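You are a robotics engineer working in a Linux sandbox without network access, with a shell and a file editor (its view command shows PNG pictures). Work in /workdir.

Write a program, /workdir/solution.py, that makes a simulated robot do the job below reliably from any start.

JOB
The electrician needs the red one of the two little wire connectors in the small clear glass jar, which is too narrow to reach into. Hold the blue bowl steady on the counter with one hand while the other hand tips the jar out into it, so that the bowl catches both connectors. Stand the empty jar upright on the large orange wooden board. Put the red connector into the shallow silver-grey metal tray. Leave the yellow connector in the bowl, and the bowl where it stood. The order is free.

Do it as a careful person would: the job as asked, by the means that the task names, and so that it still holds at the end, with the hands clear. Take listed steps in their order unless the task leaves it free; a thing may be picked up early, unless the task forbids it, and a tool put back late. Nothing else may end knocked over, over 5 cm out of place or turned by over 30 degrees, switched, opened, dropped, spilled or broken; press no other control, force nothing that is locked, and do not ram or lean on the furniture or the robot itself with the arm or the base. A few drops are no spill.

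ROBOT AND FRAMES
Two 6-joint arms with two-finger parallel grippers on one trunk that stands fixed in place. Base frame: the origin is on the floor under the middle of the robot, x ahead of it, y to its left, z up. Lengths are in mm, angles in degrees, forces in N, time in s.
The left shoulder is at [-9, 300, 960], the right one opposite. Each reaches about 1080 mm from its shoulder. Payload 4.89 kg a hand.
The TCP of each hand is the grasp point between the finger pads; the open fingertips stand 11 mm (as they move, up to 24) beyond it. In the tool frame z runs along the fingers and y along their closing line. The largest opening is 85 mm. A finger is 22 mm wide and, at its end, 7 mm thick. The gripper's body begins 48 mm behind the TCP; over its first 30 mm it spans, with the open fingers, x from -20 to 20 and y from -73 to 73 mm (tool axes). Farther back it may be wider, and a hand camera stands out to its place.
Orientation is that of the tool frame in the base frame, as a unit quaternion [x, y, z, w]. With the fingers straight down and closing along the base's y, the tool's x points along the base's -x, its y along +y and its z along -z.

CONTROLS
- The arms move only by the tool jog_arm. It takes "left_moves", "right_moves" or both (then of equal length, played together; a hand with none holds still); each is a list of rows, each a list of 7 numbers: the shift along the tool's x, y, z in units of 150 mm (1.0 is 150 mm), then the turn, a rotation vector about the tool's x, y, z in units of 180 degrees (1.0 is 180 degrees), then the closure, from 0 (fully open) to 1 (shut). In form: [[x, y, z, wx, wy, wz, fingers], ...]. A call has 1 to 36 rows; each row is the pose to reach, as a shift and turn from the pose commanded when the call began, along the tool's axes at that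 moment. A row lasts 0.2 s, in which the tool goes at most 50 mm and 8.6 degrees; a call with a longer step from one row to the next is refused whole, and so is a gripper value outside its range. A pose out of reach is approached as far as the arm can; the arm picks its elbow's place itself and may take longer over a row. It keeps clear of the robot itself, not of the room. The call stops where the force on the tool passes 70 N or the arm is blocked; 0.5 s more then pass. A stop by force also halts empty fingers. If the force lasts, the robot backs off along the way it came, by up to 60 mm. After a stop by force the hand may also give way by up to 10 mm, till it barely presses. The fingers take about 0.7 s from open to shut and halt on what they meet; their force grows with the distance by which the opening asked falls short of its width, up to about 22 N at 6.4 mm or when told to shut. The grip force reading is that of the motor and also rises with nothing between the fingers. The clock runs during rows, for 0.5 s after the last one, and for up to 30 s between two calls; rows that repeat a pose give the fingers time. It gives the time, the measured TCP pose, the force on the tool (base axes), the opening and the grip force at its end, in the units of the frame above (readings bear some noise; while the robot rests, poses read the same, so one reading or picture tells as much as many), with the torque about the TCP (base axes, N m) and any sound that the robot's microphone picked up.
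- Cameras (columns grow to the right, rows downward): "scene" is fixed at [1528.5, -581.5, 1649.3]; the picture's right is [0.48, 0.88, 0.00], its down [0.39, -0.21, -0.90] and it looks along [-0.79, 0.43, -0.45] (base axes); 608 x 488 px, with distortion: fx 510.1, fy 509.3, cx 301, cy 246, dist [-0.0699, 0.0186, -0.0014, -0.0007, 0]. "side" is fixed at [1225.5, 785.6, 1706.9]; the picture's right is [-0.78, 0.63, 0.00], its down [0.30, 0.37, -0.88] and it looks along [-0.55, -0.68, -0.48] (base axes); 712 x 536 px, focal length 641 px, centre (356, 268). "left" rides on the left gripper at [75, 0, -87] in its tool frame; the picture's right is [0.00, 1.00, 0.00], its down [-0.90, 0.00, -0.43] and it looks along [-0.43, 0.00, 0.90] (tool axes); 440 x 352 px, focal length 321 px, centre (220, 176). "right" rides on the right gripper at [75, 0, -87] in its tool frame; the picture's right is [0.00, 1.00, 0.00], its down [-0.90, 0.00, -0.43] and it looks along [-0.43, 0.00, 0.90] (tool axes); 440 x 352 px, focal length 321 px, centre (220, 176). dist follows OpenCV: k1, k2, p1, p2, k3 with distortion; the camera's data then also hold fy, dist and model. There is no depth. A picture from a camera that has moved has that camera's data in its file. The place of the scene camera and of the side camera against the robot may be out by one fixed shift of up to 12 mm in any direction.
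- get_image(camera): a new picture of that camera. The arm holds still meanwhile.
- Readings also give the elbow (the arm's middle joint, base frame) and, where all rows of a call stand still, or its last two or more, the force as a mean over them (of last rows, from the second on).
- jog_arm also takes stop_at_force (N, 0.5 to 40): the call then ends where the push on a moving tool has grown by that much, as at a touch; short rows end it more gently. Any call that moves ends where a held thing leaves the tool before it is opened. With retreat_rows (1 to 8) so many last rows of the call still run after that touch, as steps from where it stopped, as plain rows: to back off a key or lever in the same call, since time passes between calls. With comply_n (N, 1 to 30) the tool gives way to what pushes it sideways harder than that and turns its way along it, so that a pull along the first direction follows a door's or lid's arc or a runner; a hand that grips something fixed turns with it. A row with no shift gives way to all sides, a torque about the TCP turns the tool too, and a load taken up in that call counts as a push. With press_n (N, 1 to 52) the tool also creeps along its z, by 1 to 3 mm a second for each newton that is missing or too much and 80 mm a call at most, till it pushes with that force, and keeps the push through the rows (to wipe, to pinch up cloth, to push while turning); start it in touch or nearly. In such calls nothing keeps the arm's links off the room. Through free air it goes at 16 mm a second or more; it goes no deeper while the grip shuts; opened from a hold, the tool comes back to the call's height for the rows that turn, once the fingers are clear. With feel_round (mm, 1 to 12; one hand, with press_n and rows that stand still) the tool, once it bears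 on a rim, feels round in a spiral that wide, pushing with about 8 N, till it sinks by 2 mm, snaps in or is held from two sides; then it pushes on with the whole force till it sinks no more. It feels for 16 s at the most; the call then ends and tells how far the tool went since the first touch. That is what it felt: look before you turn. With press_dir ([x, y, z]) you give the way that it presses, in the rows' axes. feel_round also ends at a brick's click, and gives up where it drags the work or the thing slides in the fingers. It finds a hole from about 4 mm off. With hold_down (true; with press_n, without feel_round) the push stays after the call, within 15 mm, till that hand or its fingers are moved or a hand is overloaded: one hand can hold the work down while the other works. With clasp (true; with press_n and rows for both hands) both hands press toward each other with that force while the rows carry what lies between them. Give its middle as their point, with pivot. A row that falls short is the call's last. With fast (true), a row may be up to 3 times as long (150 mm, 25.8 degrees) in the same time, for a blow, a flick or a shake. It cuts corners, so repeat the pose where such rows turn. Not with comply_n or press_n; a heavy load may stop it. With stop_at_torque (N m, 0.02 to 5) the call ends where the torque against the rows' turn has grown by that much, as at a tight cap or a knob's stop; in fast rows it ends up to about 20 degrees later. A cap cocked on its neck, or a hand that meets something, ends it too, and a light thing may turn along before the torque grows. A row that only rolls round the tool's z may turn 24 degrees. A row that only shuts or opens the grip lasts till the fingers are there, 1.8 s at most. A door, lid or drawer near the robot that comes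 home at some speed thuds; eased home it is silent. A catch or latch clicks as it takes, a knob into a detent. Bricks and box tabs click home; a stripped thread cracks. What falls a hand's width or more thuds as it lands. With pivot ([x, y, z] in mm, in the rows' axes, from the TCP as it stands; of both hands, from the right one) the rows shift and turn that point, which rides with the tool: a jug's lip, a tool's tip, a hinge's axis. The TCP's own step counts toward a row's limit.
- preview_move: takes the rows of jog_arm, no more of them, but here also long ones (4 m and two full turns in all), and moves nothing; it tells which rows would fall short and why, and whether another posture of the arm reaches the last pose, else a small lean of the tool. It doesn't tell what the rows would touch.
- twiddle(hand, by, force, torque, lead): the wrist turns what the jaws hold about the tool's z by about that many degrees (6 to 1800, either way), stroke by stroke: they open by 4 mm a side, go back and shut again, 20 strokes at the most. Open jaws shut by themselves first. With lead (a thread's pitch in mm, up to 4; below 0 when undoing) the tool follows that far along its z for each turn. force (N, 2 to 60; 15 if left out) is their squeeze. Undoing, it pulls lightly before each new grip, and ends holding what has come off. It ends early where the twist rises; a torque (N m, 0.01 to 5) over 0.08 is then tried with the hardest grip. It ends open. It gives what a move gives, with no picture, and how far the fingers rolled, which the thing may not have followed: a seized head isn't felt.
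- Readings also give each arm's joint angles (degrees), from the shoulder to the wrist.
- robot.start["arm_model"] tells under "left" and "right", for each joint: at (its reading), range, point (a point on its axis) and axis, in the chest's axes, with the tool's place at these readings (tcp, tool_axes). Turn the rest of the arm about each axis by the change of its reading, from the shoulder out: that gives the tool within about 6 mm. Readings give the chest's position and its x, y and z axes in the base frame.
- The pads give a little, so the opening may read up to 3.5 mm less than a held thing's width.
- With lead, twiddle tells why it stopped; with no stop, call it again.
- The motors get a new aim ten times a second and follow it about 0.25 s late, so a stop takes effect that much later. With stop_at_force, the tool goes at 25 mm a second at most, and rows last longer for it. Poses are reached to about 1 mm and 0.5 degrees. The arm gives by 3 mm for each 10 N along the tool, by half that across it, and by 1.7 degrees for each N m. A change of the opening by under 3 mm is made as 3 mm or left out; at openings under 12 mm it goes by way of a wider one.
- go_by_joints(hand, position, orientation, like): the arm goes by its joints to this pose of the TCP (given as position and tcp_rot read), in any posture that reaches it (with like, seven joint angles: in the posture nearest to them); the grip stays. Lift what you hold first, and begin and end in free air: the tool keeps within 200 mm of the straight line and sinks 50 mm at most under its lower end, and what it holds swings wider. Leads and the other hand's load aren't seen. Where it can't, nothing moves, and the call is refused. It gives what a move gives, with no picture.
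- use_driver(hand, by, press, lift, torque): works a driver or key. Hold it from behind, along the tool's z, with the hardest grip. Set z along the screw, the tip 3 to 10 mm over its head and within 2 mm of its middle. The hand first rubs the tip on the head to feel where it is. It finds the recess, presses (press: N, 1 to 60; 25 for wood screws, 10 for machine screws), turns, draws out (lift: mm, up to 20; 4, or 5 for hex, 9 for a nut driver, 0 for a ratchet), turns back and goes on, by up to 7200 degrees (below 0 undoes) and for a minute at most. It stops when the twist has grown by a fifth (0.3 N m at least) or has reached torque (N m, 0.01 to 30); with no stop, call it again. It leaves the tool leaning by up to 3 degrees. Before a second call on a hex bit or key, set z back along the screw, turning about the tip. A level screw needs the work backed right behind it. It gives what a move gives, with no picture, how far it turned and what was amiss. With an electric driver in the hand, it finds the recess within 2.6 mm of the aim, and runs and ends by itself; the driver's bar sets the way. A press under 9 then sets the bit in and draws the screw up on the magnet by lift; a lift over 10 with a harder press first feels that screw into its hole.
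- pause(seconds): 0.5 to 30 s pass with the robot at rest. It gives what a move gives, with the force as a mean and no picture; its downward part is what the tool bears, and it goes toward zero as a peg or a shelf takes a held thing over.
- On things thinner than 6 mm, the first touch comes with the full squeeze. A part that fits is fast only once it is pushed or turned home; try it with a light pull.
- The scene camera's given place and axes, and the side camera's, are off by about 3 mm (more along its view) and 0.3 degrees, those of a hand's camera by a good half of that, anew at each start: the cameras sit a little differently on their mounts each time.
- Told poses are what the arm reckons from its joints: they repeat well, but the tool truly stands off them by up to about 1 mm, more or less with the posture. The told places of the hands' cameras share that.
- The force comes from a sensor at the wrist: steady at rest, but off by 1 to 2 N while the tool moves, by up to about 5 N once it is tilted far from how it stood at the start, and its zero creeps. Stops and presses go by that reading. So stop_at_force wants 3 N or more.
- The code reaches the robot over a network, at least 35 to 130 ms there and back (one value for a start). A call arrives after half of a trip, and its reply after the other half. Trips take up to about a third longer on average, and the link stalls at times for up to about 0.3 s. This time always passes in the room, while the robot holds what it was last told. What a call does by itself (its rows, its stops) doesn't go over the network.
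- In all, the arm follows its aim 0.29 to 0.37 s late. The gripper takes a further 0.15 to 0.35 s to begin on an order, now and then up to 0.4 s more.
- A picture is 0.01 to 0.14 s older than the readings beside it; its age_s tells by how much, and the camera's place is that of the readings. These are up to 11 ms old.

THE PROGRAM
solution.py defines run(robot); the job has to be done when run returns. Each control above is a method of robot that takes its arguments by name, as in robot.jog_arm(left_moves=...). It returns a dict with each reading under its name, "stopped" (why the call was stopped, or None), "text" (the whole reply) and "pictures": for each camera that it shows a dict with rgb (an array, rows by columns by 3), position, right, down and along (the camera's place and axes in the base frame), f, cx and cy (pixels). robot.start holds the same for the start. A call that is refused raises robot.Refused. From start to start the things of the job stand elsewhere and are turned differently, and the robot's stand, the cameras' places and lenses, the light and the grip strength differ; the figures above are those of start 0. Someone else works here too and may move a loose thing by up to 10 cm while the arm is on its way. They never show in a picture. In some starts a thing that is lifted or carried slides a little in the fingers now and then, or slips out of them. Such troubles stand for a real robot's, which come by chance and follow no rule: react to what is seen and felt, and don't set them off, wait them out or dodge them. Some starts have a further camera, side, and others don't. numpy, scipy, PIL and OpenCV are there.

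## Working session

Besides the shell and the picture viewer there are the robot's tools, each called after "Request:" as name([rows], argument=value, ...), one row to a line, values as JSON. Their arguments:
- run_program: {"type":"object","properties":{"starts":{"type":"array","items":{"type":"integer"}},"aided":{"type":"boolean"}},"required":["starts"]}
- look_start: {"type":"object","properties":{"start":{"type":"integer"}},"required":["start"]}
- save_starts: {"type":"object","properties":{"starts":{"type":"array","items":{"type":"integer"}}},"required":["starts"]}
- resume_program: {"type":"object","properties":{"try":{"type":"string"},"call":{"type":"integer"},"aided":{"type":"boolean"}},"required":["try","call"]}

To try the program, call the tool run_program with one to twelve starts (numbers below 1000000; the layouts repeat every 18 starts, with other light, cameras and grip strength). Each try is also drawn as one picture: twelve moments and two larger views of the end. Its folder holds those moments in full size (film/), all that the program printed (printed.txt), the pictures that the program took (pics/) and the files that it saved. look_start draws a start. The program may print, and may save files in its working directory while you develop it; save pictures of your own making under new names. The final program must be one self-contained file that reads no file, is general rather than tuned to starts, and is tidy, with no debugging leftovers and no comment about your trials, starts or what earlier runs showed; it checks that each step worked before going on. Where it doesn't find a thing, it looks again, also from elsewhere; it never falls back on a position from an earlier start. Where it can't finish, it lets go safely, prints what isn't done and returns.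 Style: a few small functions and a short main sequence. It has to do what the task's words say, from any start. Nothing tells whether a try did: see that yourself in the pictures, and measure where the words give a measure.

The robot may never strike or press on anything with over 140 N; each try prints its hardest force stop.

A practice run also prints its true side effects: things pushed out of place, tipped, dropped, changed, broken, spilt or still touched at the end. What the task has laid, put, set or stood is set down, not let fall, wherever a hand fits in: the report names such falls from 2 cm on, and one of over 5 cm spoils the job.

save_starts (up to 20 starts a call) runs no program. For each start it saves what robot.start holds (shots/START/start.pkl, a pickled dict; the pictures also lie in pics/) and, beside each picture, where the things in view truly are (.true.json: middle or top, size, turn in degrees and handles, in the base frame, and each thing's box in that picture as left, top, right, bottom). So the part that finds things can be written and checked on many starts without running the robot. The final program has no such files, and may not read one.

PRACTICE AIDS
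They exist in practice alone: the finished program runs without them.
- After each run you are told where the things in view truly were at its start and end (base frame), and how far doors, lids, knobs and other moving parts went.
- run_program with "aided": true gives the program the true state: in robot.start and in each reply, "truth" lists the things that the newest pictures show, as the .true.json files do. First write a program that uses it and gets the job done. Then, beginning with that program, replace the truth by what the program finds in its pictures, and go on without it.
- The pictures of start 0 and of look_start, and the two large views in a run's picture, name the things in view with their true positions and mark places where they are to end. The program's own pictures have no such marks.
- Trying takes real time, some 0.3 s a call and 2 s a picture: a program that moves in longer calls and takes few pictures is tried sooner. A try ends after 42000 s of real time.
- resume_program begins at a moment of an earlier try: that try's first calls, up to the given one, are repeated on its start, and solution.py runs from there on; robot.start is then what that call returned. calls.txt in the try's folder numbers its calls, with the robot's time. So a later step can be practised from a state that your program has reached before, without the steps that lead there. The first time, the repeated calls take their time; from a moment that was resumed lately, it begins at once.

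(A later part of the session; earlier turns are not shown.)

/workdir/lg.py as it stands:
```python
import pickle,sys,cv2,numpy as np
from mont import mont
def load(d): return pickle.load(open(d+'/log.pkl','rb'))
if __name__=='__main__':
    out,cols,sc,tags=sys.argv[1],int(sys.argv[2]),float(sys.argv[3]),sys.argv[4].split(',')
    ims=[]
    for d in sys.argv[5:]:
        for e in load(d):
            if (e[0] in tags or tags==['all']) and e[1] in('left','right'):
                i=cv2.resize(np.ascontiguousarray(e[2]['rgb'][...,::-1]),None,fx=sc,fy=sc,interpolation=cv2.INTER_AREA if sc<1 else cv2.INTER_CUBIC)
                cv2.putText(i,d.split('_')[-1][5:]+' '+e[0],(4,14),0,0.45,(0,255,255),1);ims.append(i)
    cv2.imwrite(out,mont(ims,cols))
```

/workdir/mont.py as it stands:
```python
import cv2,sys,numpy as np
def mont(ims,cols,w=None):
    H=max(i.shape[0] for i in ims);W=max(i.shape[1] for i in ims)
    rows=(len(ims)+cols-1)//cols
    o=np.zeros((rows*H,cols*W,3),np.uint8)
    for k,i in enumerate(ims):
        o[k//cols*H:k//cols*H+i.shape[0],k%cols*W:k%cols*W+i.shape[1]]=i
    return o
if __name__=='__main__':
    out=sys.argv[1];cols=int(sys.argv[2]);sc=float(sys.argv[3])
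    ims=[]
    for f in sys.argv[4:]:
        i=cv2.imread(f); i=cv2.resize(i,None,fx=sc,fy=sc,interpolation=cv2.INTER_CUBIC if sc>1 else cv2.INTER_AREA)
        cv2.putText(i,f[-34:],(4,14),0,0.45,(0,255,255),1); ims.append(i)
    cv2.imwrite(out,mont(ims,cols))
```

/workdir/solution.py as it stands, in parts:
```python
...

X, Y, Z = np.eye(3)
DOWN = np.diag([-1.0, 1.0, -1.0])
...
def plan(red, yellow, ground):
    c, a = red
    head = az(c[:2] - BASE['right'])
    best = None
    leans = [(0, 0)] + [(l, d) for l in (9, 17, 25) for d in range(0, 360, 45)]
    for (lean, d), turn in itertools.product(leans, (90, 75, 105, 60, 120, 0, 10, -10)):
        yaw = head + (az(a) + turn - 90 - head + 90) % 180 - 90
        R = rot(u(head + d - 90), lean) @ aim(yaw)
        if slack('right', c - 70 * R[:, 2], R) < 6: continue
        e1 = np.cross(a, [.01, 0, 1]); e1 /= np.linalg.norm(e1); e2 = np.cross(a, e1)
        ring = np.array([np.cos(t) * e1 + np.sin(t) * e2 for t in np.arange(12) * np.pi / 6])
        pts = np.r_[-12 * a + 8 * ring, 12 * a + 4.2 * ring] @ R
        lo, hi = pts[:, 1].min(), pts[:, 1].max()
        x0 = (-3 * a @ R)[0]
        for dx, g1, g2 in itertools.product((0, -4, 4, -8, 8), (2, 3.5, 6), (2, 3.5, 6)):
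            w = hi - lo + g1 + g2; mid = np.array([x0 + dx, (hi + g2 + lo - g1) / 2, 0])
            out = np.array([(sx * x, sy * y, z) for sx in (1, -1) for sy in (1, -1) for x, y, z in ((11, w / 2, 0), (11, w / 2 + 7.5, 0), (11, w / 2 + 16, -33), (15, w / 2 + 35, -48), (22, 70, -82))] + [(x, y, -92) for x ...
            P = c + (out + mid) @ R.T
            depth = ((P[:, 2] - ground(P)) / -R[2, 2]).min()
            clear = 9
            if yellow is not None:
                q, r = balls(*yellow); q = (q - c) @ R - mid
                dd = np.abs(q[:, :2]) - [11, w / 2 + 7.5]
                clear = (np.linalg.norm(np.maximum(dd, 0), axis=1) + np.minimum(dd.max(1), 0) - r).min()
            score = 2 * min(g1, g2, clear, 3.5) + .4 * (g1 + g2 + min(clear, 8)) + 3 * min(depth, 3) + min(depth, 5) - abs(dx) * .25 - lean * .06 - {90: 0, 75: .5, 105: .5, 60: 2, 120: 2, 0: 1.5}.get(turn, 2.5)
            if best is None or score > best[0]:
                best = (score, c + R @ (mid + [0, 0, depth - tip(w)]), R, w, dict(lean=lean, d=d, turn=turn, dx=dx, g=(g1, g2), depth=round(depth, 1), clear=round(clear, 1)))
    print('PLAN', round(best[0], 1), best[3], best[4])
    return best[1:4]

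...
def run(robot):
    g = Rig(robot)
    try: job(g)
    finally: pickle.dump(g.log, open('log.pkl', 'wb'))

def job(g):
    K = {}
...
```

View /workdir/v/a.png

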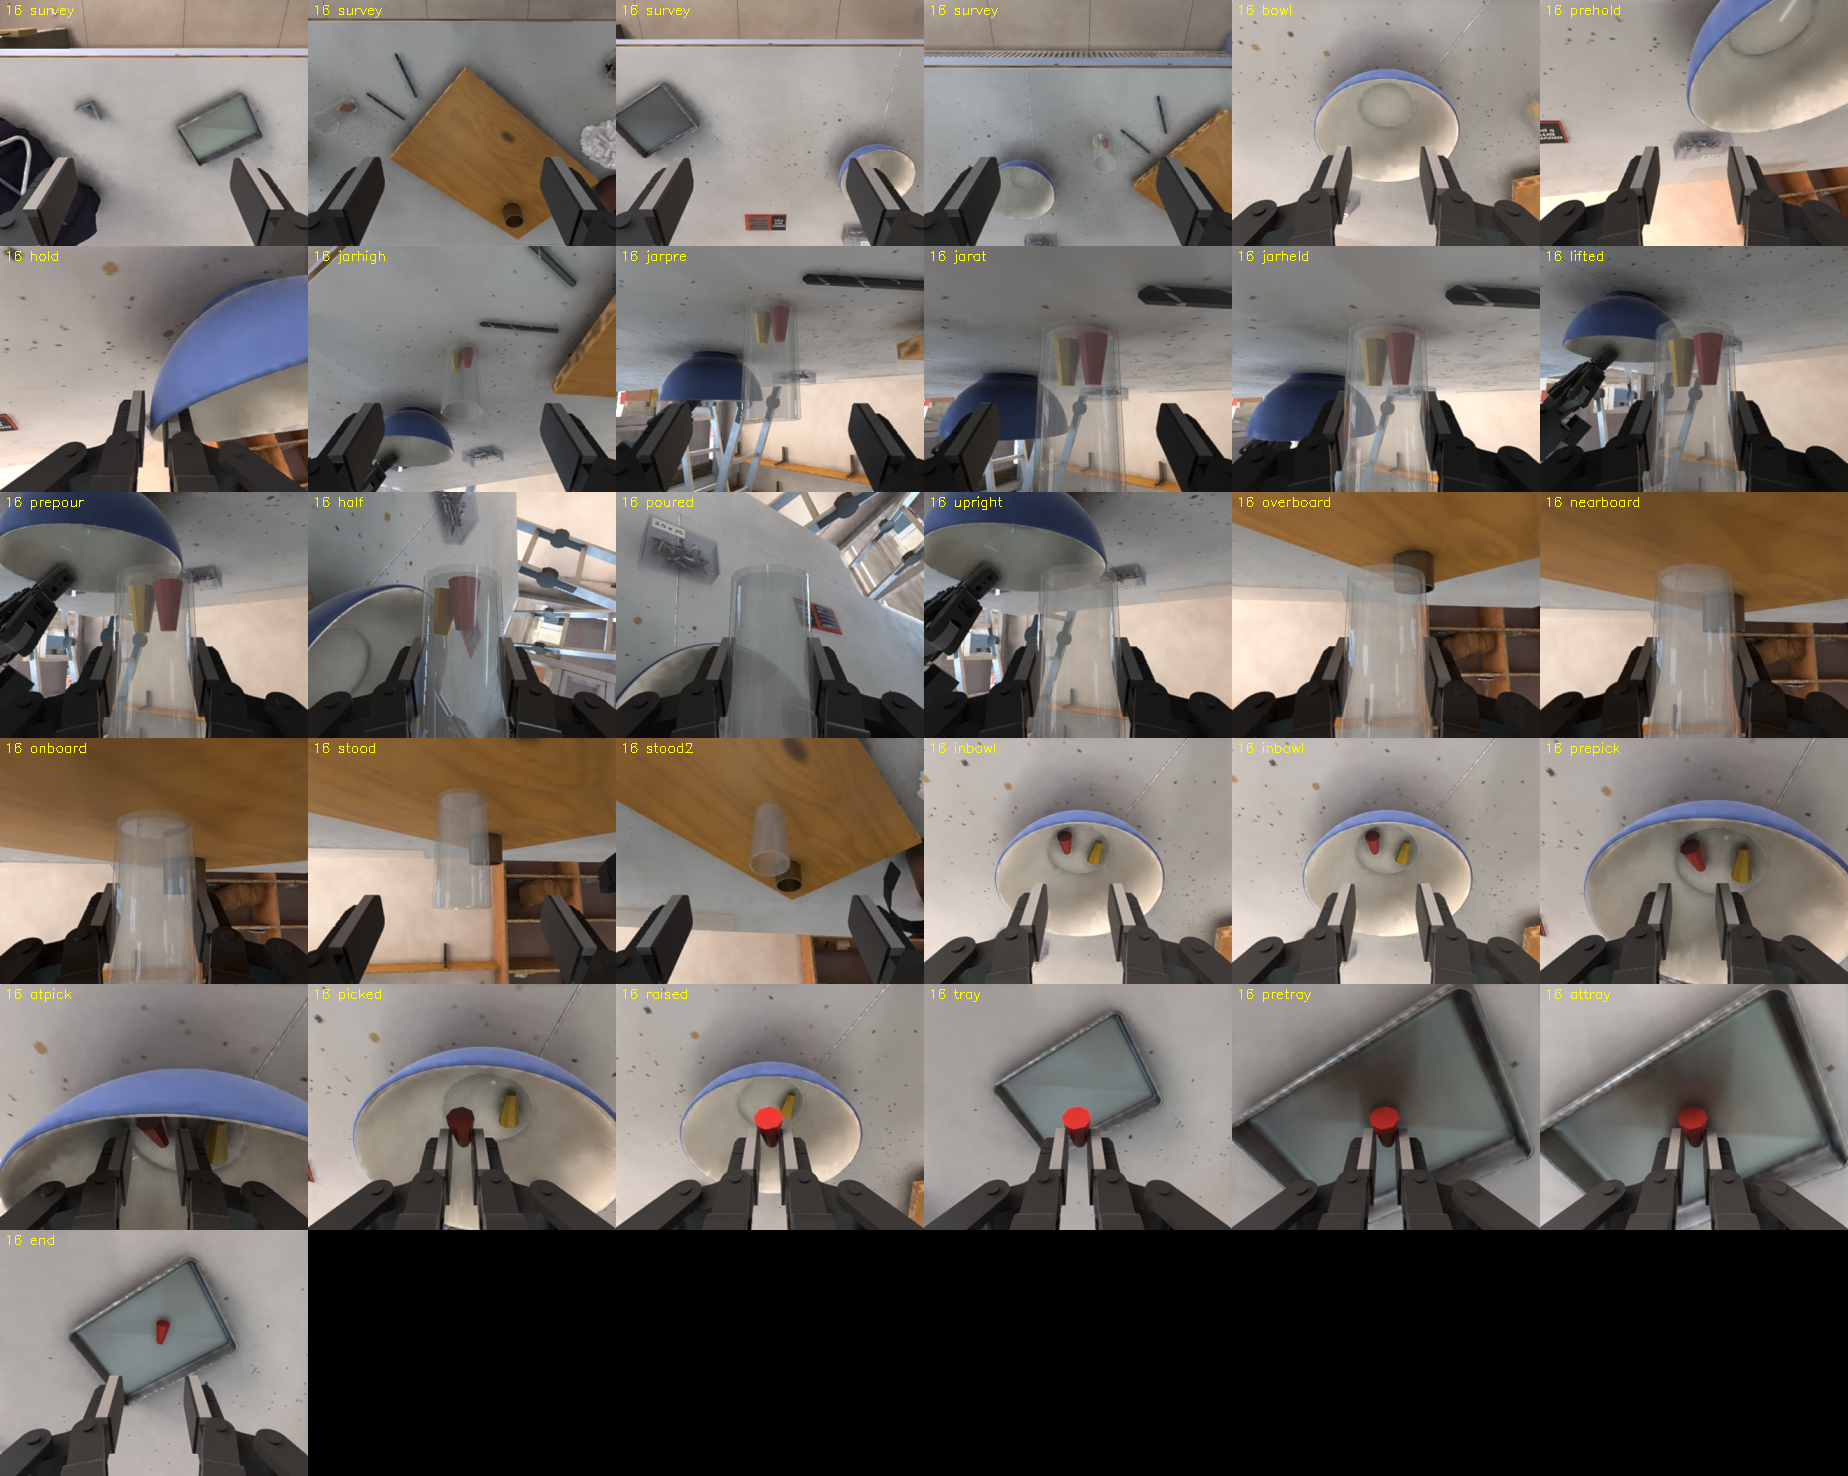

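View /workdir/runs/005_start0/film.png

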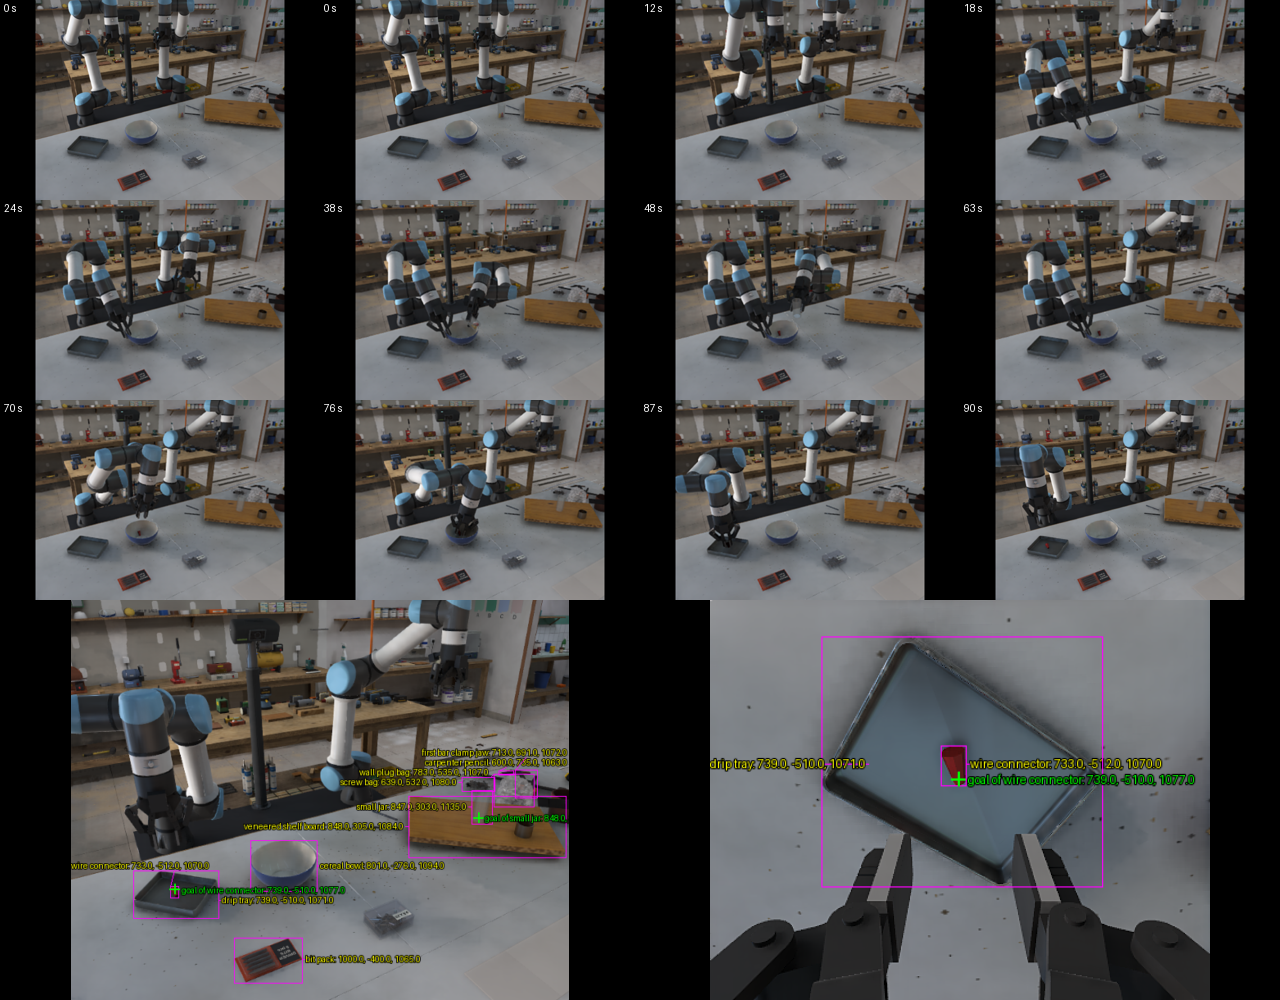

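```bash
cd /workdir; python3 - <<'E'
s=open('solution.py').read()
s=s.replace("X, Y, Z = np.eye(3)","import builtins\nDBG = []\ndef print(*a): DBG.append(' '.join(map(str, a)))\nX, Y, Z = np.eye(3)")
s=s.replace("finally: pickle.dump(g.log, open('log.pkl', 'wb'))","finally:\n        pickle.dump(g.log, open('log.pkl', 'wb')); open('dbg.txt', 'w').write('\\n'.join(DBG)); DBG.clear()")
s=s.replace("abs(dx) * .25","abs(dx) ** 2 * .08")
open('solution.py','w').write(s)
E
```

```text
(no output)
```

Request:
run_program(starts=[1,2,3,4,5,6,8,9,11,12,14,15], aided=true)

```text
start 1: the program ran to its end; ended at 90 s after 73 calls; force stops 0; side effects: none; picture: runs/006_start1/film.png
truly, at the start (base frame, mm): cereal bowl middle [693.0, -67.0, 1094.0], turned -19.0 degrees; small jar middle [710.0, 100.0, 1103.0], turned -90.0 degrees; veneered shelf board middle [848.0, 405.0, 1084.0], turned -130.0 degrees; wire connector middle [710.0, 108.0, 1076.0], turned -90.0 degrees; drip tray middle [610.0, -365.0, 1071.0], turned 4.0 degrees; wire connector middle [710.0, 92.0, 1076.0], turned -90.0 degrees; drill bit middle [648.0, 223.0, 1063.0], turned -160.0 degrees
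truly, at the end (base frame, mm): cereal bowl middle [696.0, -65.0, 1094.0], turned -22.0 degrees; small jar middle [848.0, 405.0, 1135.0], turned -54.0 degrees; veneered shelf board middle [848.0, 405.0, 1084.0], turned -130.0 degrees; wire connector middle [615.0, -364.0, 1070.0], turned 22.0 degrees; drip tray middle [610.0, -365.0, 1071.0], turned 4.0 degrees; wire connector middle [716.0, -63.0, 1074.0], turned 118.0 degrees; screw bag middle [639.0, 632.0, 1080.0], turned -125.0 degrees; drill bit middle [648.0, 223.0, 1063.0], turned -160.0 degrees; wall plug bag middle [783.0, 635.0, 1107.0], turned -130.0 degrees; bit pack middle [1000.0, -300.0, 1065.0], turned -90.0 degrees; shelf bracket middle [660.0, -793.0, 1070.0], turned -70.0 degrees
truly, parts that move: first bar clamp jaw slides from -44 (shut) to 130 (open) mm: 0 at the start, 0 to 0 on the way, 0 at the end

start 2: the program ran to its end; ended at 91 s after 73 calls; force stops 0; side effects: none; picture: runs/006_start2/film.png
truly, at the start (base frame, mm): cereal bowl middle [747.0, -166.0, 1094.0], turned 162.0 degrees; small jar middle [710.0, 100.0, 1103.0], turned -90.0 degrees; veneered shelf board middle [848.0, 405.0, 1084.0], turned -130.0 degrees; wire connector middle [710.0, 108.0, 1076.0], turned -90.0 degrees; drip tray middle [744.0, -370.0, 1071.0], turned -40.0 degrees; wire connector middle [710.0, 92.0, 1076.0], turned -90.0 degrees; drill bit middle [648.0, 223.0, 1063.0], turned -160.0 degrees
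truly, at the end (base frame, mm): cereal bowl middle [749.0, -164.0, 1094.0], turned 160.0 degrees; small jar middle [849.0, 404.0, 1135.0], turned -50.0 degrees; veneered shelf board middle [848.0, 405.0, 1084.0], turned -130.0 degrees; wire connector middle [739.0, -370.0, 1070.0], turned 50.0 degrees; drip tray middle [744.0, -370.0, 1071.0], turned -40.0 degrees; wire connector middle [771.0, -156.0, 1074.0], turned 25.0 degrees; bit pack middle [1000.0, -300.0, 1065.0], turned -90.0 degrees; screw bag middle [639.0, 632.0, 1080.0], turned -125.0 degrees; drill bit middle [648.0, 223.0, 1063.0], turned -160.0 degrees; wall plug bag middle [783.0, 635.0, 1107.0], turned -130.0 degrees
truly, parts that move: first bar clamp release slides from 0 (shut) to 5 (open) mm: -0 at the start, -0 to -0 on the way, -0 at the end

start 3: the program ran to its end; ended at 98 s after 73 calls; force stops 0; side effects: none; picture: runs/006_start3/film.png
truly, at the start (base frame, mm): cereal bowl middle [688.0, -42.0, 1094.0], turned -51.0 degrees; small jar middle [710.0, 100.0, 1103.0], turned -90.0 degrees; veneered shelf board middle [848.0, 405.0, 1084.0], turned -130.0 degrees; wire connector middle [710.0, 108.0, 1076.0], turned -90.0 degrees; drip tray middle [636.0, -335.0, 1071.0], turned 42.0 degrees; wire connector middle [710.0, 92.0, 1076.0], turned -90.0 degrees; drill bit middle [648.0, 223.0, 1063.0], turned -160.0 degrees
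truly, at the end (base frame, mm): cereal bowl middle [689.0, -40.0, 1094.0], turned -53.0 degrees; small jar middle [847.0, 404.0, 1135.0], turned -50.0 degrees; veneered shelf board middle [848.0, 405.0, 1084.0], turned -130.0 degrees; wire connector middle [641.0, -334.0, 1070.0], turned 176.0 degrees; drip tray middle [636.0, -335.0, 1071.0], turned 42.0 degrees; wire connector middle [675.0, -39.0, 1074.0], turned -47.0 degrees; screw bag middle [639.0, 632.0, 1080.0], turned -125.0 degrees; bit pack middle [1000.0, -300.0, 1065.0], turned -90.0 degrees; drill bit middle [648.0, 223.0, 1063.0], turned -160.0 degrees; wall plug bag middle [783.0, 635.0, 1107.0], turned -130.0 degrees
truly, parts that move: first bar clamp release slides from 0 (shut) to 5 (open) mm: -0 at the start, -0 to -0 on the way, -0 at the end; first bar clamp jaw slides from -44 (shut) to 130 (open) mm: 0 at the start, 0 to 0 on the way, 0 at the end

start 4: the program crashed; ended at 69 s after 52 calls; force stops 0; side effects: none; picture: runs/006_start4/film.png
truly, at the start (base frame, mm): cereal bowl middle [794.0, -128.0, 1094.0], turned -180.0 degrees; small jar middle [710.0, 200.0, 1103.0], turned -90.0 degrees; veneered shelf board middle [848.0, 505.0, 1084.0], turned -130.0 degrees; wire connector middle [710.0, 208.0, 1076.0], turned -90.0 degrees; drip tray middle [731.0, -416.0, 1071.0], turned -58.0 degrees; wire connector middle [710.0, 192.0, 1076.0], turned -90.0 degrees
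truly, at the end (base frame, mm): cereal bowl middle [797.0, -125.0, 1094.0], turned 178.0 degrees; small jar middle [702.0, 210.0, 1103.0], turned -56.0 degrees; veneered shelf board middle [848.0, 505.0, 1084.0], turned -130.0 degrees; wire connector middle [697.0, 217.0, 1076.0], turned -46.0 degrees; drip tray middle [731.0, -416.0, 1071.0], turned -58.0 degrees; wire connector middle [709.0, 207.0, 1076.0], turned -63.0 degrees; bit pack middle [1000.0, -200.0, 1065.0], turned -90.0 degrees; screw case middle [1030.0, 50.0, 1074.0], turned -90.0 degrees; drill bit middle [648.0, 323.0, 1063.0], turned -160.0 degrees; drill bit middle [711.0, 276.0, 1063.0], turned -130.0 degrees; screw bag middle [639.0, 732.0, 1080.0], turned -125.0 degrees
truly, parts that move: first bar clamp jaw slides from -44 (shut) to 130 (open) mm: 0 at the start, 0 to 0 on the way, 0 at the end
Traceback (most recent call last):
  File "solution.py", line 134, in run
    try: job(g)
         ~~~^^^
  File "solution.py", line 212, in job
    p, R, w = plan(red, yellow, ground)
              ~~~~^^^^^^^^^^^^^^^^^^^^^
  File "solution.py", line 70, in plan
    c, a = red
    ^^^^
TypeError: cannot unpack non-iterable NoneType object

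start 5: the program ran to its end; ended at 90 s after 73 calls; force stops 0; side effects: none; picture: runs/006_start5/film.png
truly, at the start (base frame, mm): cereal bowl middle [760.0, -222.0, 1094.0], turned -4.0 degrees; small jar middle [610.0, 0.0, 1103.0], turned -90.0 degrees; veneered shelf board middle [748.0, 305.0, 1084.0], turned -130.0 degrees; wire connector middle [610.0, 8.0, 1076.0], turned -90.0 degrees; drip tray middle [595.0, -620.0, 1071.0], turned 140.0 degrees; wire connector middle [610.0, -8.0, 1076.0], turned -90.0 degrees; drill bit middle [548.0, 123.0, 1063.0], turned -160.0 degrees; drill bit middle [611.0, 75.0, 1063.0], turned -130.0 degrees
truly, at the end (base frame, mm): cereal bowl middle [763.0, -219.0, 1094.0], turned -7.0 degrees; small jar middle [748.0, 305.0, 1135.0], turned -47.0 degrees; veneered shelf board middle [748.0, 305.0, 1084.0], turned -130.0 degrees; wire connector middle [736.0, -214.0, 1080.0], turned 10.0 degrees; drip tray middle [597.0, -616.0, 1071.0], turned 140.0 degrees; wire connector middle [746.0, -237.0, 1074.0], turned -150.0 degrees; shelf bracket middle [560.0, -893.0, 1070.0], turned -70.0 degrees; screw bag middle [539.0, 532.0, 1080.0], turned -125.0 degrees; wall plug bag middle [683.0, 535.0, 1107.0], turned -130.0 degrees; first bar clamp release middle [626.0, 653.0, 1072.0], slid to -0.0 (shut 0.0, open 5.0); first bar clamp jaw middle [613.0, 691.0, 1072.0], slid to 0.0 (shut -44.0, open 130.0); bit pack middle [900.0, -400.0, 1065.0], turned -90.0 degrees; plywood offcut middle [746.0, 317.0, 1068.0], turned -132.0 degrees; carpenter pencil middle [500.0, 735.0, 1063.0], turned -102.0 degrees; bar clamp middle [614.0, 651.0, 1072.0], turned -152.0 degrees; steel pipe sleeve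 middle [861.0, 347.0, 1109.0], turned -90.0 degrees
truly, parts that move: first bar clamp release slides from 0 (shut) to 5 (open) mm: -0 at the start, -0 to -0 on the way, -0 at the end; first bar clamp jaw slides from -44 (shut) to 130 (open) mm: 0 at the start, 0 to 0 on the way, 0 at the end

start 6: the program ran to its end; ended at 99 s after 73 calls; force stops 1, the hardest at 70 N; side effects: none; picture: runs/006_start6/film.png
truly, at the start (base frame, mm): cereal bowl middle [773.0, -178.0, 1094.0], turned 45.0 degrees; small jar middle [710.0, 100.0, 1103.0], turned -90.0 degrees; veneered shelf board middle [848.0, 405.0, 1084.0], turned -130.0 degrees; wire connector middle [710.0, 108.0, 1076.0], turned -90.0 degrees; drip tray middle [685.0, -394.0, 1071.0], turned 161.0 degrees; wire connector middle [710.0, 92.0, 1076.0], turned -90.0 degrees; drill bit middle [648.0, 223.0, 1063.0], turned -160.0 degrees
truly, at the end (base frame, mm): cereal bowl middle [774.0, -176.0, 1094.0], turned 44.0 degrees; small jar middle [848.0, 405.0, 1135.0], turned -50.0 degrees; veneered shelf board middle [848.0, 405.0, 1084.0], turned -130.0 degrees; drip tray middle [684.0, -390.0, 1071.0], turned 159.0 degrees; wire connector middle [766.0, -174.0, 1074.0], turned 74.0 degrees; bit pack middle [1000.0, -300.0, 1065.0], turned -90.0 degrees; screw bag middle [639.0, 632.0, 1080.0], turned -125.0 degrees; drill bit middle [648.0, 223.0, 1063.0], turned -160.0 degrees; shelf bracket middle [660.0, -793.0, 1070.0], turned -70.0 degrees; wall plug bag middle [783.0, 635.0, 1107.0], turned -130.0 degrees
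truly, parts that move: first bar clamp jaw slides from -44 (shut) to 130 (open) mm: 0 at the start, 0 to 0 on the way, 0 at the end

start 8: the program ran to its end; ended at 98 s after 73 calls; force stops 0; side effects: none; picture: runs/006_start8/film.png
truly, at the start (base frame, mm): cereal bowl middle [698.0, -124.0, 1094.0], turned -174.0 degrees; small jar middle [660.0, 50.0, 1103.0], turned -90.0 degrees; veneered shelf board middle [798.0, 355.0, 1084.0], turned -130.0 degrees; wire connector middle [660.0, 58.0, 1076.0], turned -90.0 degrees; drip tray middle [637.0, -608.0, 1071.0], turned -134.0 degrees; wire connector middle [660.0, 42.0, 1076.0], turned -90.0 degrees; drill bit middle [598.0, 173.0, 1063.0], turned -160.0 degrees
truly, at the end (base frame, mm): cereal bowl middle [700.0, -123.0, 1094.0], turned -176.0 degrees; small jar middle [798.0, 355.0, 1135.0], turned -49.0 degrees; veneered shelf board middle [798.0, 355.0, 1084.0], turned -130.0 degrees; wire connector middle [722.0, -117.0, 1074.0], turned 24.0 degrees; drip tray middle [637.0, -608.0, 1071.0], turned -134.0 degrees; wire connector middle [684.0, -138.0, 1074.0], turned -133.0 degrees; shelf bracket middle [610.0, -843.0, 1070.0], turned -70.0 degrees; screw bag middle [589.0, 582.0, 1080.0], turned -125.0 degrees; wall plug bag middle [733.0, 585.0, 1107.0], turned -130.0 degrees; plywood offcut middle [796.0, 367.0, 1068.0], turned -132.0 degrees; drill bit middle [598.0, 173.0, 1063.0], turned -160.0 degrees; bit pack middle [950.0, -350.0, 1065.0], turned -90.0 degrees; first bar clamp jaw middle [663.0, 741.0, 1072.0], slid to 0.0 (shut -44.0, open 130.0); navy backpack middle [790.0, -1020.0, 1160.0], turned -145.0 degrees
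truly, parts that move: first bar clamp release slides from 0 (shut) to 5 (open) mm: -0 at the start, -0 to -0 on the way, -0 at the end; first bar clamp jaw slides from -44 (shut) to 130 (open) mm: 0 at the start, 0 to 0 on the way, 0 at the end

start 9: the program ran to its end; ended at 92 s after 73 calls; force stops 0; side effects: none; picture: runs/006_start9/film.png
truly, at the start (base frame, mm): cereal bowl middle [707.0, -115.0, 1094.0], turned 155.0 degrees; small jar middle [710.0, 50.0, 1103.0], turned -90.0 degrees; veneered shelf board middle [848.0, 355.0, 1084.0], turned -130.0 degrees; wire connector middle [710.0, 58.0, 1076.0], turned -90.0 degrees; drip tray middle [799.0, -374.0, 1071.0], turned 29.0 degrees; wire connector middle [710.0, 42.0, 1076.0], turned -90.0 degrees; drill bit middle [648.0, 173.0, 1063.0], turned -160.0 degrees
truly, at the end (base frame, mm): cereal bowl middle [710.0, -112.0, 1094.0], turned 152.0 degrees; small jar middle [849.0, 356.0, 1135.0], turned -53.0 degrees; veneered shelf board middle [848.0, 355.0, 1084.0], turned -130.0 degrees; wire connector middle [786.0, -373.0, 1070.0], turned -75.0 degrees; drip tray middle [799.0, -374.0, 1071.0], turned 29.0 degrees; wire connector middle [716.0, -131.0, 1074.0], turned 30.0 degrees; bit pack middle [1000.0, -350.0, 1065.0], turned -90.0 degrees; screw bag middle [639.0, 582.0, 1080.0], turned -125.0 degrees; screw case middle [1030.0, -100.0, 1074.0], turned -90.0 degrees; wall plug bag middle [783.0, 585.0, 1107.0], turned -130.0 degrees; drill bit middle [648.0, 173.0, 1063.0], turned -160.0 degrees
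truly, parts that move: first bar clamp release slides from 0 (shut) to 5 (open) mm: -0 at the start, -0 to -0 on the way, -0 at the end; first bar clamp jaw slides from -44 (shut) to 130 (open) mm: 0 at the start, 0 to 0 on the way, 0 at the end

start 11: the program ran to its end; ended at 99 s after 73 calls; force stops 0; side effects: none; picture: runs/006_start11/film.png
truly, at the start (base frame, mm): cereal bowl middle [711.0, -110.0, 1094.0], turned -53.0 degrees; small jar middle [710.0, 50.0, 1103.0], turned -90.0 degrees; veneered shelf board middle [848.0, 355.0, 1084.0], turned -130.0 degrees; wire connector middle [710.0, 58.0, 1076.0], turned -90.0 degrees; drip tray middle [721.0, -641.0, 1071.0], turned 148.0 degrees; wire connector middle [710.0, 42.0, 1076.0], turned -90.0 degrees; drill bit middle [648.0, 173.0, 1063.0], turned -160.0 degrees
truly, at the end (base frame, mm): cereal bowl middle [712.0, -109.0, 1094.0], turned -54.0 degrees; small jar middle [848.0, 355.0, 1135.0], turned -50.0 degrees; veneered shelf board middle [848.0, 355.0, 1084.0], turned -130.0 degrees; wire connector middle [722.0, -641.0, 1070.0], turned 164.0 degrees; drip tray middle [721.0, -641.0, 1071.0], turned 148.0 degrees; shelf bracket middle [660.0, -843.0, 1070.0], turned -70.0 degrees; screw bag middle [639.0, 582.0, 1080.0], turned -125.0 degrees; navy backpack middle [840.0, -1020.0, 1160.0], turned -145.0 degrees; wall plug bag middle [783.0, 585.0, 1107.0], turned -130.0 degrees; bit pack middle [1000.0, -350.0, 1065.0], turned -90.0 degrees; drill bit middle [648.0, 173.0, 1063.0], turned -160.0 degrees; first bar clamp release middle [726.0, 702.0, 1072.0], slid to -0.0 (shut 0.0, open 5.0)
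truly, parts that move: first bar clamp release slides from 0 (shut) to 5 (open) mm: -0 at the start, -0 to -0 on the way, -0 at the end

start 12: the program ran to its end; ended at 95 s after 73 calls; force stops 0; side effects: none; picture: runs/006_start12/film.png
truly, at the start (base frame, mm): cereal bowl middle [748.0, 41.0, 1094.0], turned -80.0 degrees; small jar middle [710.0, 200.0, 1103.0], turned -90.0 degrees; veneered shelf board middle [848.0, 505.0, 1084.0], turned -130.0 degrees; wire connector middle [710.0, 208.0, 1076.0], turned -90.0 degrees; drip tray middle [830.0, -389.0, 1071.0], turned 122.0 degrees; wire connector middle [710.0, 192.0, 1076.0], turned -90.0 degrees
truly, at the end (base frame, mm): cereal bowl middle [748.0, 44.0, 1094.0], turned -80.0 degrees; small jar middle [848.0, 505.0, 1135.0], turned -50.0 degrees; veneered shelf board middle [848.0, 505.0, 1084.0], turned -130.0 degrees; wire connector middle [823.0, -389.0, 1070.0], turned -62.0 degrees; drip tray middle [830.0, -389.0, 1071.0], turned 122.0 degrees; wire connector middle [725.0, 37.0, 1074.0], turned 46.0 degrees; bit pack middle [1000.0, -200.0, 1065.0], turned -90.0 degrees; drill bit middle [648.0, 323.0, 1063.0], turned -160.0 degrees; drill bit middle [711.0, 276.0, 1063.0], turned -130.0 degrees; screw bag middle [639.0, 732.0, 1080.0], turned -125.0 degrees; far first counter drawer middle [973.0, -545.0, 833.0], slid to 0.0 (shut 0.0, open 300.0)
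truly, parts that move: first bar clamp jaw slides from -44 (shut) to 130 (open) mm: 0 at the start, 0 to 0 on the way, 0 at the end; far first counter drawer slides from 0 (shut) to 300 (open) mm: 0 at the start, 0 to 0 on the way, 0 at the end

start 14: the program ran to its end; ended at 99 s after 73 calls; force stops 0; side effects: none; picture: runs/006_start14/film.png
truly, at the start (base frame, mm): cereal bowl middle [678.0, -63.0, 1094.0], turned -29.0 degrees; small jar middle [710.0, 200.0, 1103.0], turned -90.0 degrees; veneered shelf board middle [848.0, 505.0, 1084.0], turned -130.0 degrees; wire connector middle [710.0, 208.0, 1076.0], turned -90.0 degrees; drip tray middle [772.0, -410.0, 1071.0], turned -120.0 degrees; wire connector middle [710.0, 192.0, 1076.0], turned -90.0 degrees
truly, at the end (base frame, mm): cereal bowl middle [679.0, -62.0, 1094.0], turned -30.0 degrees; small jar middle [848.0, 505.0, 1135.0], turned -51.0 degrees; veneered shelf board middle [848.0, 505.0, 1084.0], turned -130.0 degrees; wire connector middle [767.0, -416.0, 1070.0], turned 97.0 degrees; drip tray middle [772.0, -410.0, 1071.0], turned -120.0 degrees; wire connector middle [657.0, -72.0, 1074.0], turned 50.0 degrees; shelf bracket middle [660.0, -693.0, 1070.0], turned -70.0 degrees; bit pack middle [1000.0, -200.0, 1065.0], turned -90.0 degrees; drill bit middle [648.0, 323.0, 1063.0], turned -160.0 degrees; drill bit middle [711.0, 276.0, 1063.0], turned -130.0 degrees; screw bag middle [639.0, 732.0, 1080.0], turned -125.0 degrees
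truly, parts that move: first bar clamp release slides from 0 (shut) to 5 (open) mm: -0 at the start, -0 to -0 on the way, -0 at the end; far first counter drawer slides from 0 (shut) to 300 (open) mm: 0 at the start, 0 to 0 on the way, 0 at the end

start 15: the program ran to its end; ended at 98 s after 73 calls; force stops 0; side effects: none; picture: runs/006_start15/film.png
truly, at the start (base frame, mm): cereal bowl middle [769.0, -153.0, 1094.0], turned 93.0 degrees; small jar middle [710.0, 200.0, 1103.0], turned -90.0 degrees; veneered shelf board middle [848.0, 505.0, 1084.0], turned -130.0 degrees; wire connector middle [710.0, 208.0, 1076.0], turned -90.0 degrees; drip tray middle [786.0, -438.0, 1071.0], turned -94.0 degrees; wire connector middle [710.0, 192.0, 1076.0], turned -90.0 degrees
truly, at the end (base frame, mm): cereal bowl middle [771.0, -151.0, 1094.0], turned 91.0 degrees; small jar middle [850.0, 504.0, 1135.0], turned -60.0 degrees; veneered shelf board middle [848.0, 505.0, 1084.0], turned -130.0 degrees; wire connector middle [784.0, -435.0, 1070.0], turned 98.0 degrees; drip tray middle [786.0, -438.0, 1071.0], turned -94.0 degrees; wire connector middle [770.0, -129.0, 1074.0], turned 95.0 degrees; shelf bracket middle [660.0, -693.0, 1070.0], turned -70.0 degrees; bit pack middle [1000.0, -200.0, 1065.0], turned -90.0 degrees; drill bit middle [648.0, 323.0, 1063.0], turned -160.0 degrees; first inner runner rail middle [790.0, -550.0, 818.0], slid to 0.0 (shut 0.0, open 170.0); drill bit middle [711.0, 276.0, 1063.0], turned -130.0 degrees; drawer runner middle [790.0, -545.0, 815.0], turned -91.0 degrees; second inner runner rail middle [842.0, -550.0, 818.0], slid to 0.0 (shut 0.0, open 170.0); drawer runner middle [842.0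, -545.0, 815.0], turned -91.0 degrees; screw bag middle [639.0, 732.0, 1080.0], turned -125.0 degrees; navy backpack middle [840.0, -870.0, 1160.0], turned -145.0 degrees
truly, parts that move: middle first counter drawer slides from 0 (shut) to 300 (open) mm: 0 at the start, 0 to 0 on the way, 0 at the end; first bar clamp release slides from 0 (shut) to 5 (open) mm: -0 at the start, -0 to -0 on the way, -0 at the end; near second counter drawer slides from 0 (shut) to 300 (open) mm: 0 at the start, 0 to 0 on the way, 0 at the end; first inner runner rail slides from 0 (shut) to 170 (open) mm: 0 at the start, 0 to 0 on the way, 0 at the end; second inner runner rail slides from 0 (shut) to 170 (open) mm: 0 at the start, 0 to 0 on the way, 0 at the end; far first counter drawer slides from 0 (shut) to 300 (open) mm: 0 at the start, 0 to 0 on the way, 0 at the end
```

```bash
cd /workdir; for s in 1 2 3 4 5 6 8 9 11 12 14 15; do echo == $s; grep -E "PLAN|MOVED|TOUCH" runs/006_start$s/dbg.txt | sed 's/np.float64//g' | cut -c1-170; grep "JAR" runs/006_start$s/dbg.txt | sed -n '1p;4p;8p' | tr -d '\n'; echo;  grep -B2 -m1 CONN runs/006_start$s/dbg.txt | head -2 | cut -c20-; done; echo; grep -A12 "op 40" runs/006_start4/dbg.txt | sed -n 1,60p | grep -A12 "move left" | cut -c1-200 | sed -n 8,26p
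```

```text
== 1
PLAN 8.0 35.36829597084731 {'lean': 17, 'd': 270, 'turn': 10, 'dx': 4, 'g': (6, 3.5), 'depth': (0.1), 'clear': (3.8)}
TOUCH [ 0.52283861 -0.05970368  1.38468823]
   JAR lifted [8.8 0.5 6.5] 1 0   JAR poured [ 9.4 -0.6  6. ] 114 115   JAR onboard [8.6 0.9 6.4] 1 0
 [709.0, -80.0, 1074.0] [16.0, 16.0, 24.0] 74.0 99 [1061.0, 1087.0]
 [716.0, -63.0, 1074.0] [16.0, 16.0, 24.0] 118.0 99 [1061.0, 1087.0]
== 2
PLAN 10.9 25.491221772597896 {'lean': 17, 'd': 135, 'turn': 90, 'dx': -8, 'g': (6, 3.5), 'depth': (0.7), 'clear': (18.6)}
TOUCH [-0.25240522  0.37458934 -0.38026918]
   JAR lifted [5.4 0.4 4.7] 0 0   JAR poured [ 4.7 -0.1  4.5] 115 115   JAR onboard [ 5.6 -0.6  4.4] 0 0
 [720.0, -152.0, 1078.0] [16.0, 16.0, 24.0] 5.0 127 [1064.0, 1093.0]
 [771.0, -156.0, 1074.0] [16.0, 16.0, 24.0] 25.0 99 [1062.0, 1086.0]
== 3
PLAN 17.7 34.72864342706675 {'lean': 9, 'd': 225, 'turn': 0, 'dx': 8, 'g': (6, 3.5), 'depth': (4.7), 'clear': (3.1)}
TOUCH [-0.36436038  0.17565392  0.51293734]
   JAR lifted [6.5 0.4 3.5] 0 0   JAR poured [7.  0.1 3.8] 115 115   JAR onboard [ 5.7 -0.6  4. ] 0 0
 [686.0, -53.0, 1074.0] [16.0, 16.0, 24.0] -95.0 99 [1061.0, 1087.0]
 [676.0, -38.0, 1074.0] [16.0, 16.0, 24.0] -47.0 99 [1063.0, 1085.0]
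== 4
   JAR lifted [94.4 -3.1 50. ] 0 0   JAR poured [ -16.7 -256.  -258.4] 2 115   JAR onboard [ 120.6 -277.  -132.9] 0 0
== 5
PLAN 7.8 21.071109467907167 {'lean': 17, 'd': 135, 'turn': 90, 'dx': -4, 'g': (3.5, 2), 'depth': (0.8), 'clear': (2.1)}
TOUCH [  0.55930134   2.85924411 -14.18442198]
   JAR lifted [6.2 0.5 4.1] 0 0   JAR poured [ 7.  -0.3  4.4] 115 115   JAR onboard [ 6.2 -0.4  3.8] 0 0
 [735.0, -216.0, 1080.0] [16.0, 16.0, 24.0] 3.0 180 [1068.0, 1092.0]
 [746.0, -237.0, 1074.0] [16.0, 16.0, 24.0] -150.0 99 [1061.0, 1087.0]
== 6
PLAN 9.1 34.50369092168738 {'lean': 25, 'd': 45, 'turn': 10, 'dx': -4, 'g': (2, 6), 'depth': (1.5), 'clear': (3.2)}
TOUCH [-0.49069802  0.00798728 -0.13101838]
   JAR lifted [6.1 0.5 4.3] 1 0   JAR poured [ 5.9 -0.1  4. ] 115 115   JAR onboard [5.6 0.3 3.9] 0 0
 [786.0, -157.0, 1074.0] [16.0, 16.0, 24.0] -136.0 99 [1061.0, 1087.0]
 [766.0, -174.0, 1074.0] [16.0, 16.0, 24.0] 74.0 99 [1061.0, 1087.0]
== 8
PLAN -0.8 30.132071538315543 {'lean': 25, 'd': 315, 'turn': 120, 'dx': -8, 'g': (6, 2), 'depth': (-0.1), 'clear': (2.5)}
TOUCH [-0.63113594 -0.00235596  2.22557578]
   JAR lifted [ 6.3 -0.3  4.1] 1 0   JAR poured [ 6.3 -0.   4.4] 115 115   JAR onboard [ 5.4 -0.2  3.8] 0 0
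 [727.0, -117.0, 1074.0] [16.0, 16.0, 24.0] -13.0 99 [1061.0, 1087.0]
 [711.0, -111.0, 1074.0] [16.0, 16.0, 24.0] 160.0 99 [1061.0, 1087.0]
== 9
PLAN 11.1 22.91656303459977 {'lean': 17, 'd': 0, 'turn': 75, 'dx': -8, 'g': (2, 3.5), 'depth': (2.6), 'clear': (3.2)}
TOUCH [0.13736573 0.15341857 0.64514995]
   JAR lifted [6.6 0.2 4.8] 0 0   JAR poured [ 6.9 -0.5  4.7] 115 115   JAR onboard [6.8 1.2 4.2] 2 0
 [731.0, -118.0, 1074.0] [16.0, 16.0, 24.0] -18.0 99 [1063.0, 1085.0]
 [718.0, -131.0, 1074.0] [16.0, 16.0, 24.0] 8.0 99 [1061.0, 1086.0]
== 11
PLAN 10.6 31.285277473805422 {'lean': 9, 'd': 0, 'turn': 10, 'dx': 0, 'g': (2, 3.5), 'depth': (2.0), 'clear': (1.4)}
TOUCH [-0.04471515 -0.37090952 -0.30299584]
   JAR lifted [5.8 0.3 5.1] 0 0   JAR poured [7.3 0.2 4.7] 115 115   JAR onboard [5.3 0.2 4.9] 0 0
 [730.0, -91.0, 1074.0] [16.0, 16.0, 24.0] -122.0 99 [1061.0, 1087.0]
 [729.0, -118.0, 1074.0] [16.0, 16.0, 24.0] 16.0 99 [1062.0, 1085.0]
== 12
PLAN 21.6 27.999612596025308 {'lean': 9, 'd': 45, 'turn': 90, 'dx': -8, 'g': (6, 6), 'depth': (4.4), 'clear': (5.1)}
TOUCH [ 0.09437679  0.24519255 -0.23050891]
   JAR lifted [6.2 0.3 4.9] 0 0   JAR poured [6.9 0.2 4.5] 115 115   JAR onboard [5.7 0.3 4. ] 0 0
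 [741.0, 53.0, 1074.0] [16.0, 16.0, 24.0] 3.0 99 [1061.0, 1087.0]
 [726.0, 39.0, 1074.0] [16.0, 16.0, 24.0] 41.0 99 [1061.0, 1087.0]
== 14
PLAN 24.7 27.378300902024996 {'lean': 17, 'd': 45, 'turn': 75, 'dx': 0, 'g': (3.5, 6), 'depth': (3.2), 'clear': (13.9)}
TOUCH [ 0.41117965 -0.0507524   0.24129154]
   JAR lifted [6.  0.9 3.8] 1 0   JAR poured [ 9.2 -0.4  4.3] 115 115   JAR onboard [6.  0.9 4.4] 0 0
 [691.0, -47.0, 1074.0] [16.0, 16.0, 24.0] -178.0 99 [1062.0, 1086.0]
 [657.0, -72.0, 1074.0] [16.0, 16.0, 24.0] 50.0 99 [1061.0, 1087.0]
== 15
PLAN 25.3 27.425036242549158 {'lean': 17, 'd': 270, 'turn': 105, 'dx': 0, 'g': (6, 3.5), 'depth': (3.8), 'clear': (16.7)}
TOUCH [ 0.27334686 -0.0586414  -0.87221536]
   JAR lifted [ 5.9 -0.3  5.4] 1 0   JAR poured [ 6.6 -0.4  4.5] 115 115   JAR onboard [5.1 0.2 6. ] 1 0
 [789.0, -164.0, 1074.0] [16.0, 16.0, 24.0] 15.0 99 [1061.0, 1087.0]
 [770.0, -129.0, 1074.0] [16.0, 16.0, 24.0] 95.0 99 [1064.0, 1084.0]
```

```bash
cd /workdir; echo 4; grep -n "" runs/006_start4/dbg.txt | sed -n 13,24p | cut -c1-260; echo 6; sed -n '/PLAN/,$p' runs/006_start6/dbg.txt | cut -c1-215 | sed 's/np.float64//g' | tail -22; python3 lg.py v/a.png 5 0.8 jarheld,lifted,inbowl,prepick,atpick,picked,raised,tray,pretray runs/006_start{6,8}
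```

```text
4
13:move left t 26.8 err [0.2 0.1 0.4] op 85.3 0.0 F [-1.0, 0.3, -0.7] [-0.09, -0.15, 0.07] None []
14:move left t 29.4 err [-0.1  0.2  0.1] op 41.8 41.2 F [-0.8, 0.6, -0.8] [-0.11, -0.15, 0.02] None []
15:move left t 31.1 err [ 0.4  0.3 -0.9] op 30.2 0.1 F [-1.0, 0.6, -0.9] [-0.1, -0.18, 0.01] stopped in row 6 (left hand): the held thing left the tool; the commanded pose is now the measured one ['stopped in row 6 (left hand): the held thing left the tool; th
16:   JAR lifted [94.4 -3.1 50. ] 0 0
17:move left t 33.4 err [ 0.1 -0.6 -0.6] op 0.0 33.1 F [-0.5, 0.5, -0.9] [-0.09, -0.15, 0.03] None []
18:   JAR prepour [ 205.6  155.2 -107.9] 0 0
19:move left t 37.1 err [0.2 0.5 0.3] op 0.0 33.8 F [-0.7, 1.5, -0.1] [-0.11, -0.07, -0.04] None []
20:   JAR half [ 165.8 -193.6 -211. ] 0 75
21:move left t 41.9 err [-0.   0.1 -0. ] op 0.0 33.8 F [-0.6, 0.7, -0.3] [-0.08, -0.08, 0.0] None ['the left forearm leant on something, up to 16 N']
22:   JAR poured [ -16.7 -256.  -258.4] 2 115
23:     cereal bowl [797.0, -125.0, 1094.0] [150.0, 148.0, 68.0] 177.0 0 [1060.0, 1129.0]
24:     wire connector [697.0, 217.0, 1077.0] [16.0, 16.0, 24.0] -46.0 2 [1064.0, 1089.0]
6
move right t 82.6 err [ 0.1  0.5 -0.3] op 33.7 0.0 F [1.0, -1.1, -0.5] [0.12, 0.16, 0.08] None []
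     wire connector [786.0, -157.0, 1074.0] [16.0, 16.0, 24.0] -136.0 99 [1061.0, 1087.0]
     wire connector [766.0, -174.0, 1074.0] [16.0, 16.0, 24.0] 74.0 99 [1061.0, 1087.0]
move right t 84.3 err [-0.1 -2.   6. ] op 13.3 28.1 F [0.9, -4.9, 9.0] [0.13, 0.19, 0.08] None []
move right t 85.3 err [  6.3  12.9 -27.4] op 0.0 23.4 F [0.1, -0.7, 1.4] [0.05, 0.1, 0.04] stopped in row 2 (right hand): the force on the tool passed its limit at 70 N (the readings are from after the stop); the co
     wire connector [779.0, -151.0, 1075.0] [16.0, 16.0, 24.0] -116.0 95 [1065.0, 1085.0]
     wire connector [766.0, -174.0, 1074.0] [16.0, 16.0, 24.0] 74.0 99 [1061.0, 1087.0]
move right t 87.9 err [-0.2 -0.3 -0.4] op 0.0 23.3 F [0.3, -0.2, -0.3] [0.03, 0.08, 0.0] None ['stops so far: 1, the hardest at 70 N']
     wire connector [778.0, -152.0, 1074.0] [16.0, 16.0, 24.0] -115.0 99 [1064.0, 1084.0]
     wire connector [766.0, -174.0, 1074.0] [16.0, 16.0, 24.0] 74.0 99 [1061.0, 1087.0]
move right t 90.4 err [-0.4 -0.3 -1.2] op 0.0 23.3 F [-0.1, 0.3, 0.0] [-0.06, 0.0, 0.01] None ['stops so far: 1, the hardest at 70 N']
move right t 92.2 err [0.5 0.2 0.2] op 0.0 23.6 F [0.2, 0.1, -0.1] [-0.01, 0.05, 0.02] None ['stops so far: 1, the hardest at 70 N']
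     wire connector [778.0, -152.0, 1074.0] [16.0, 16.0, 24.0] -115.0 99 [1064.0, 1084.0]
     wire connector [766.0, -174.0, 1074.0] [16.0, 16.0, 24.0] 74.0 99 [1061.0, 1087.0]
move right t 95.0 err [ 0.5  0.2 10.1] op 0.0 20.9 F [-0.6, 0.0, 1.2] [-0.01, -0.03, 0.03] stopped in row 10 (right hand): the force on the tool changed by as much as was asked; the commanded pose now lies on the ro
TRAY [ 0.5  0.2 28.1]
     wire connector [778.0, -152.0, 1074.0] [16.0, 16.0, 24.0] -115.0 99 [1064.0, 1084.0]
     wire connector [766.0, -174.0, 1074.0] [16.0, 16.0, 24.0] 74.0 99 [1061.0, 1087.0]
move right t 96.8 err [ 0.  -0.1  0. ] op 36.0 0.0 F [0.0, -0.7, 0.3] [0.09, 0.01, 0.01] None ['stops so far: 1, the hardest at 70 N']
move right t 98.5 err [-0.7 -0.3  0.3] op 36.0 0.0 F [-0.2, 0.7, -0.4] [-0.1, 0.0, 0.0] None ['stops so far: 1, the hardest at 70 N']
     wire connector [778.0, -152.0, 1074.0] [16.0, 16.0, 24.0] -115.0 99 [1064.0, 1084.0]
     wire connector [766.0, -174.0, 1074.0] [16.0, 16.0, 24.0] 74.0 99 [1061.0, 1087.0]
```

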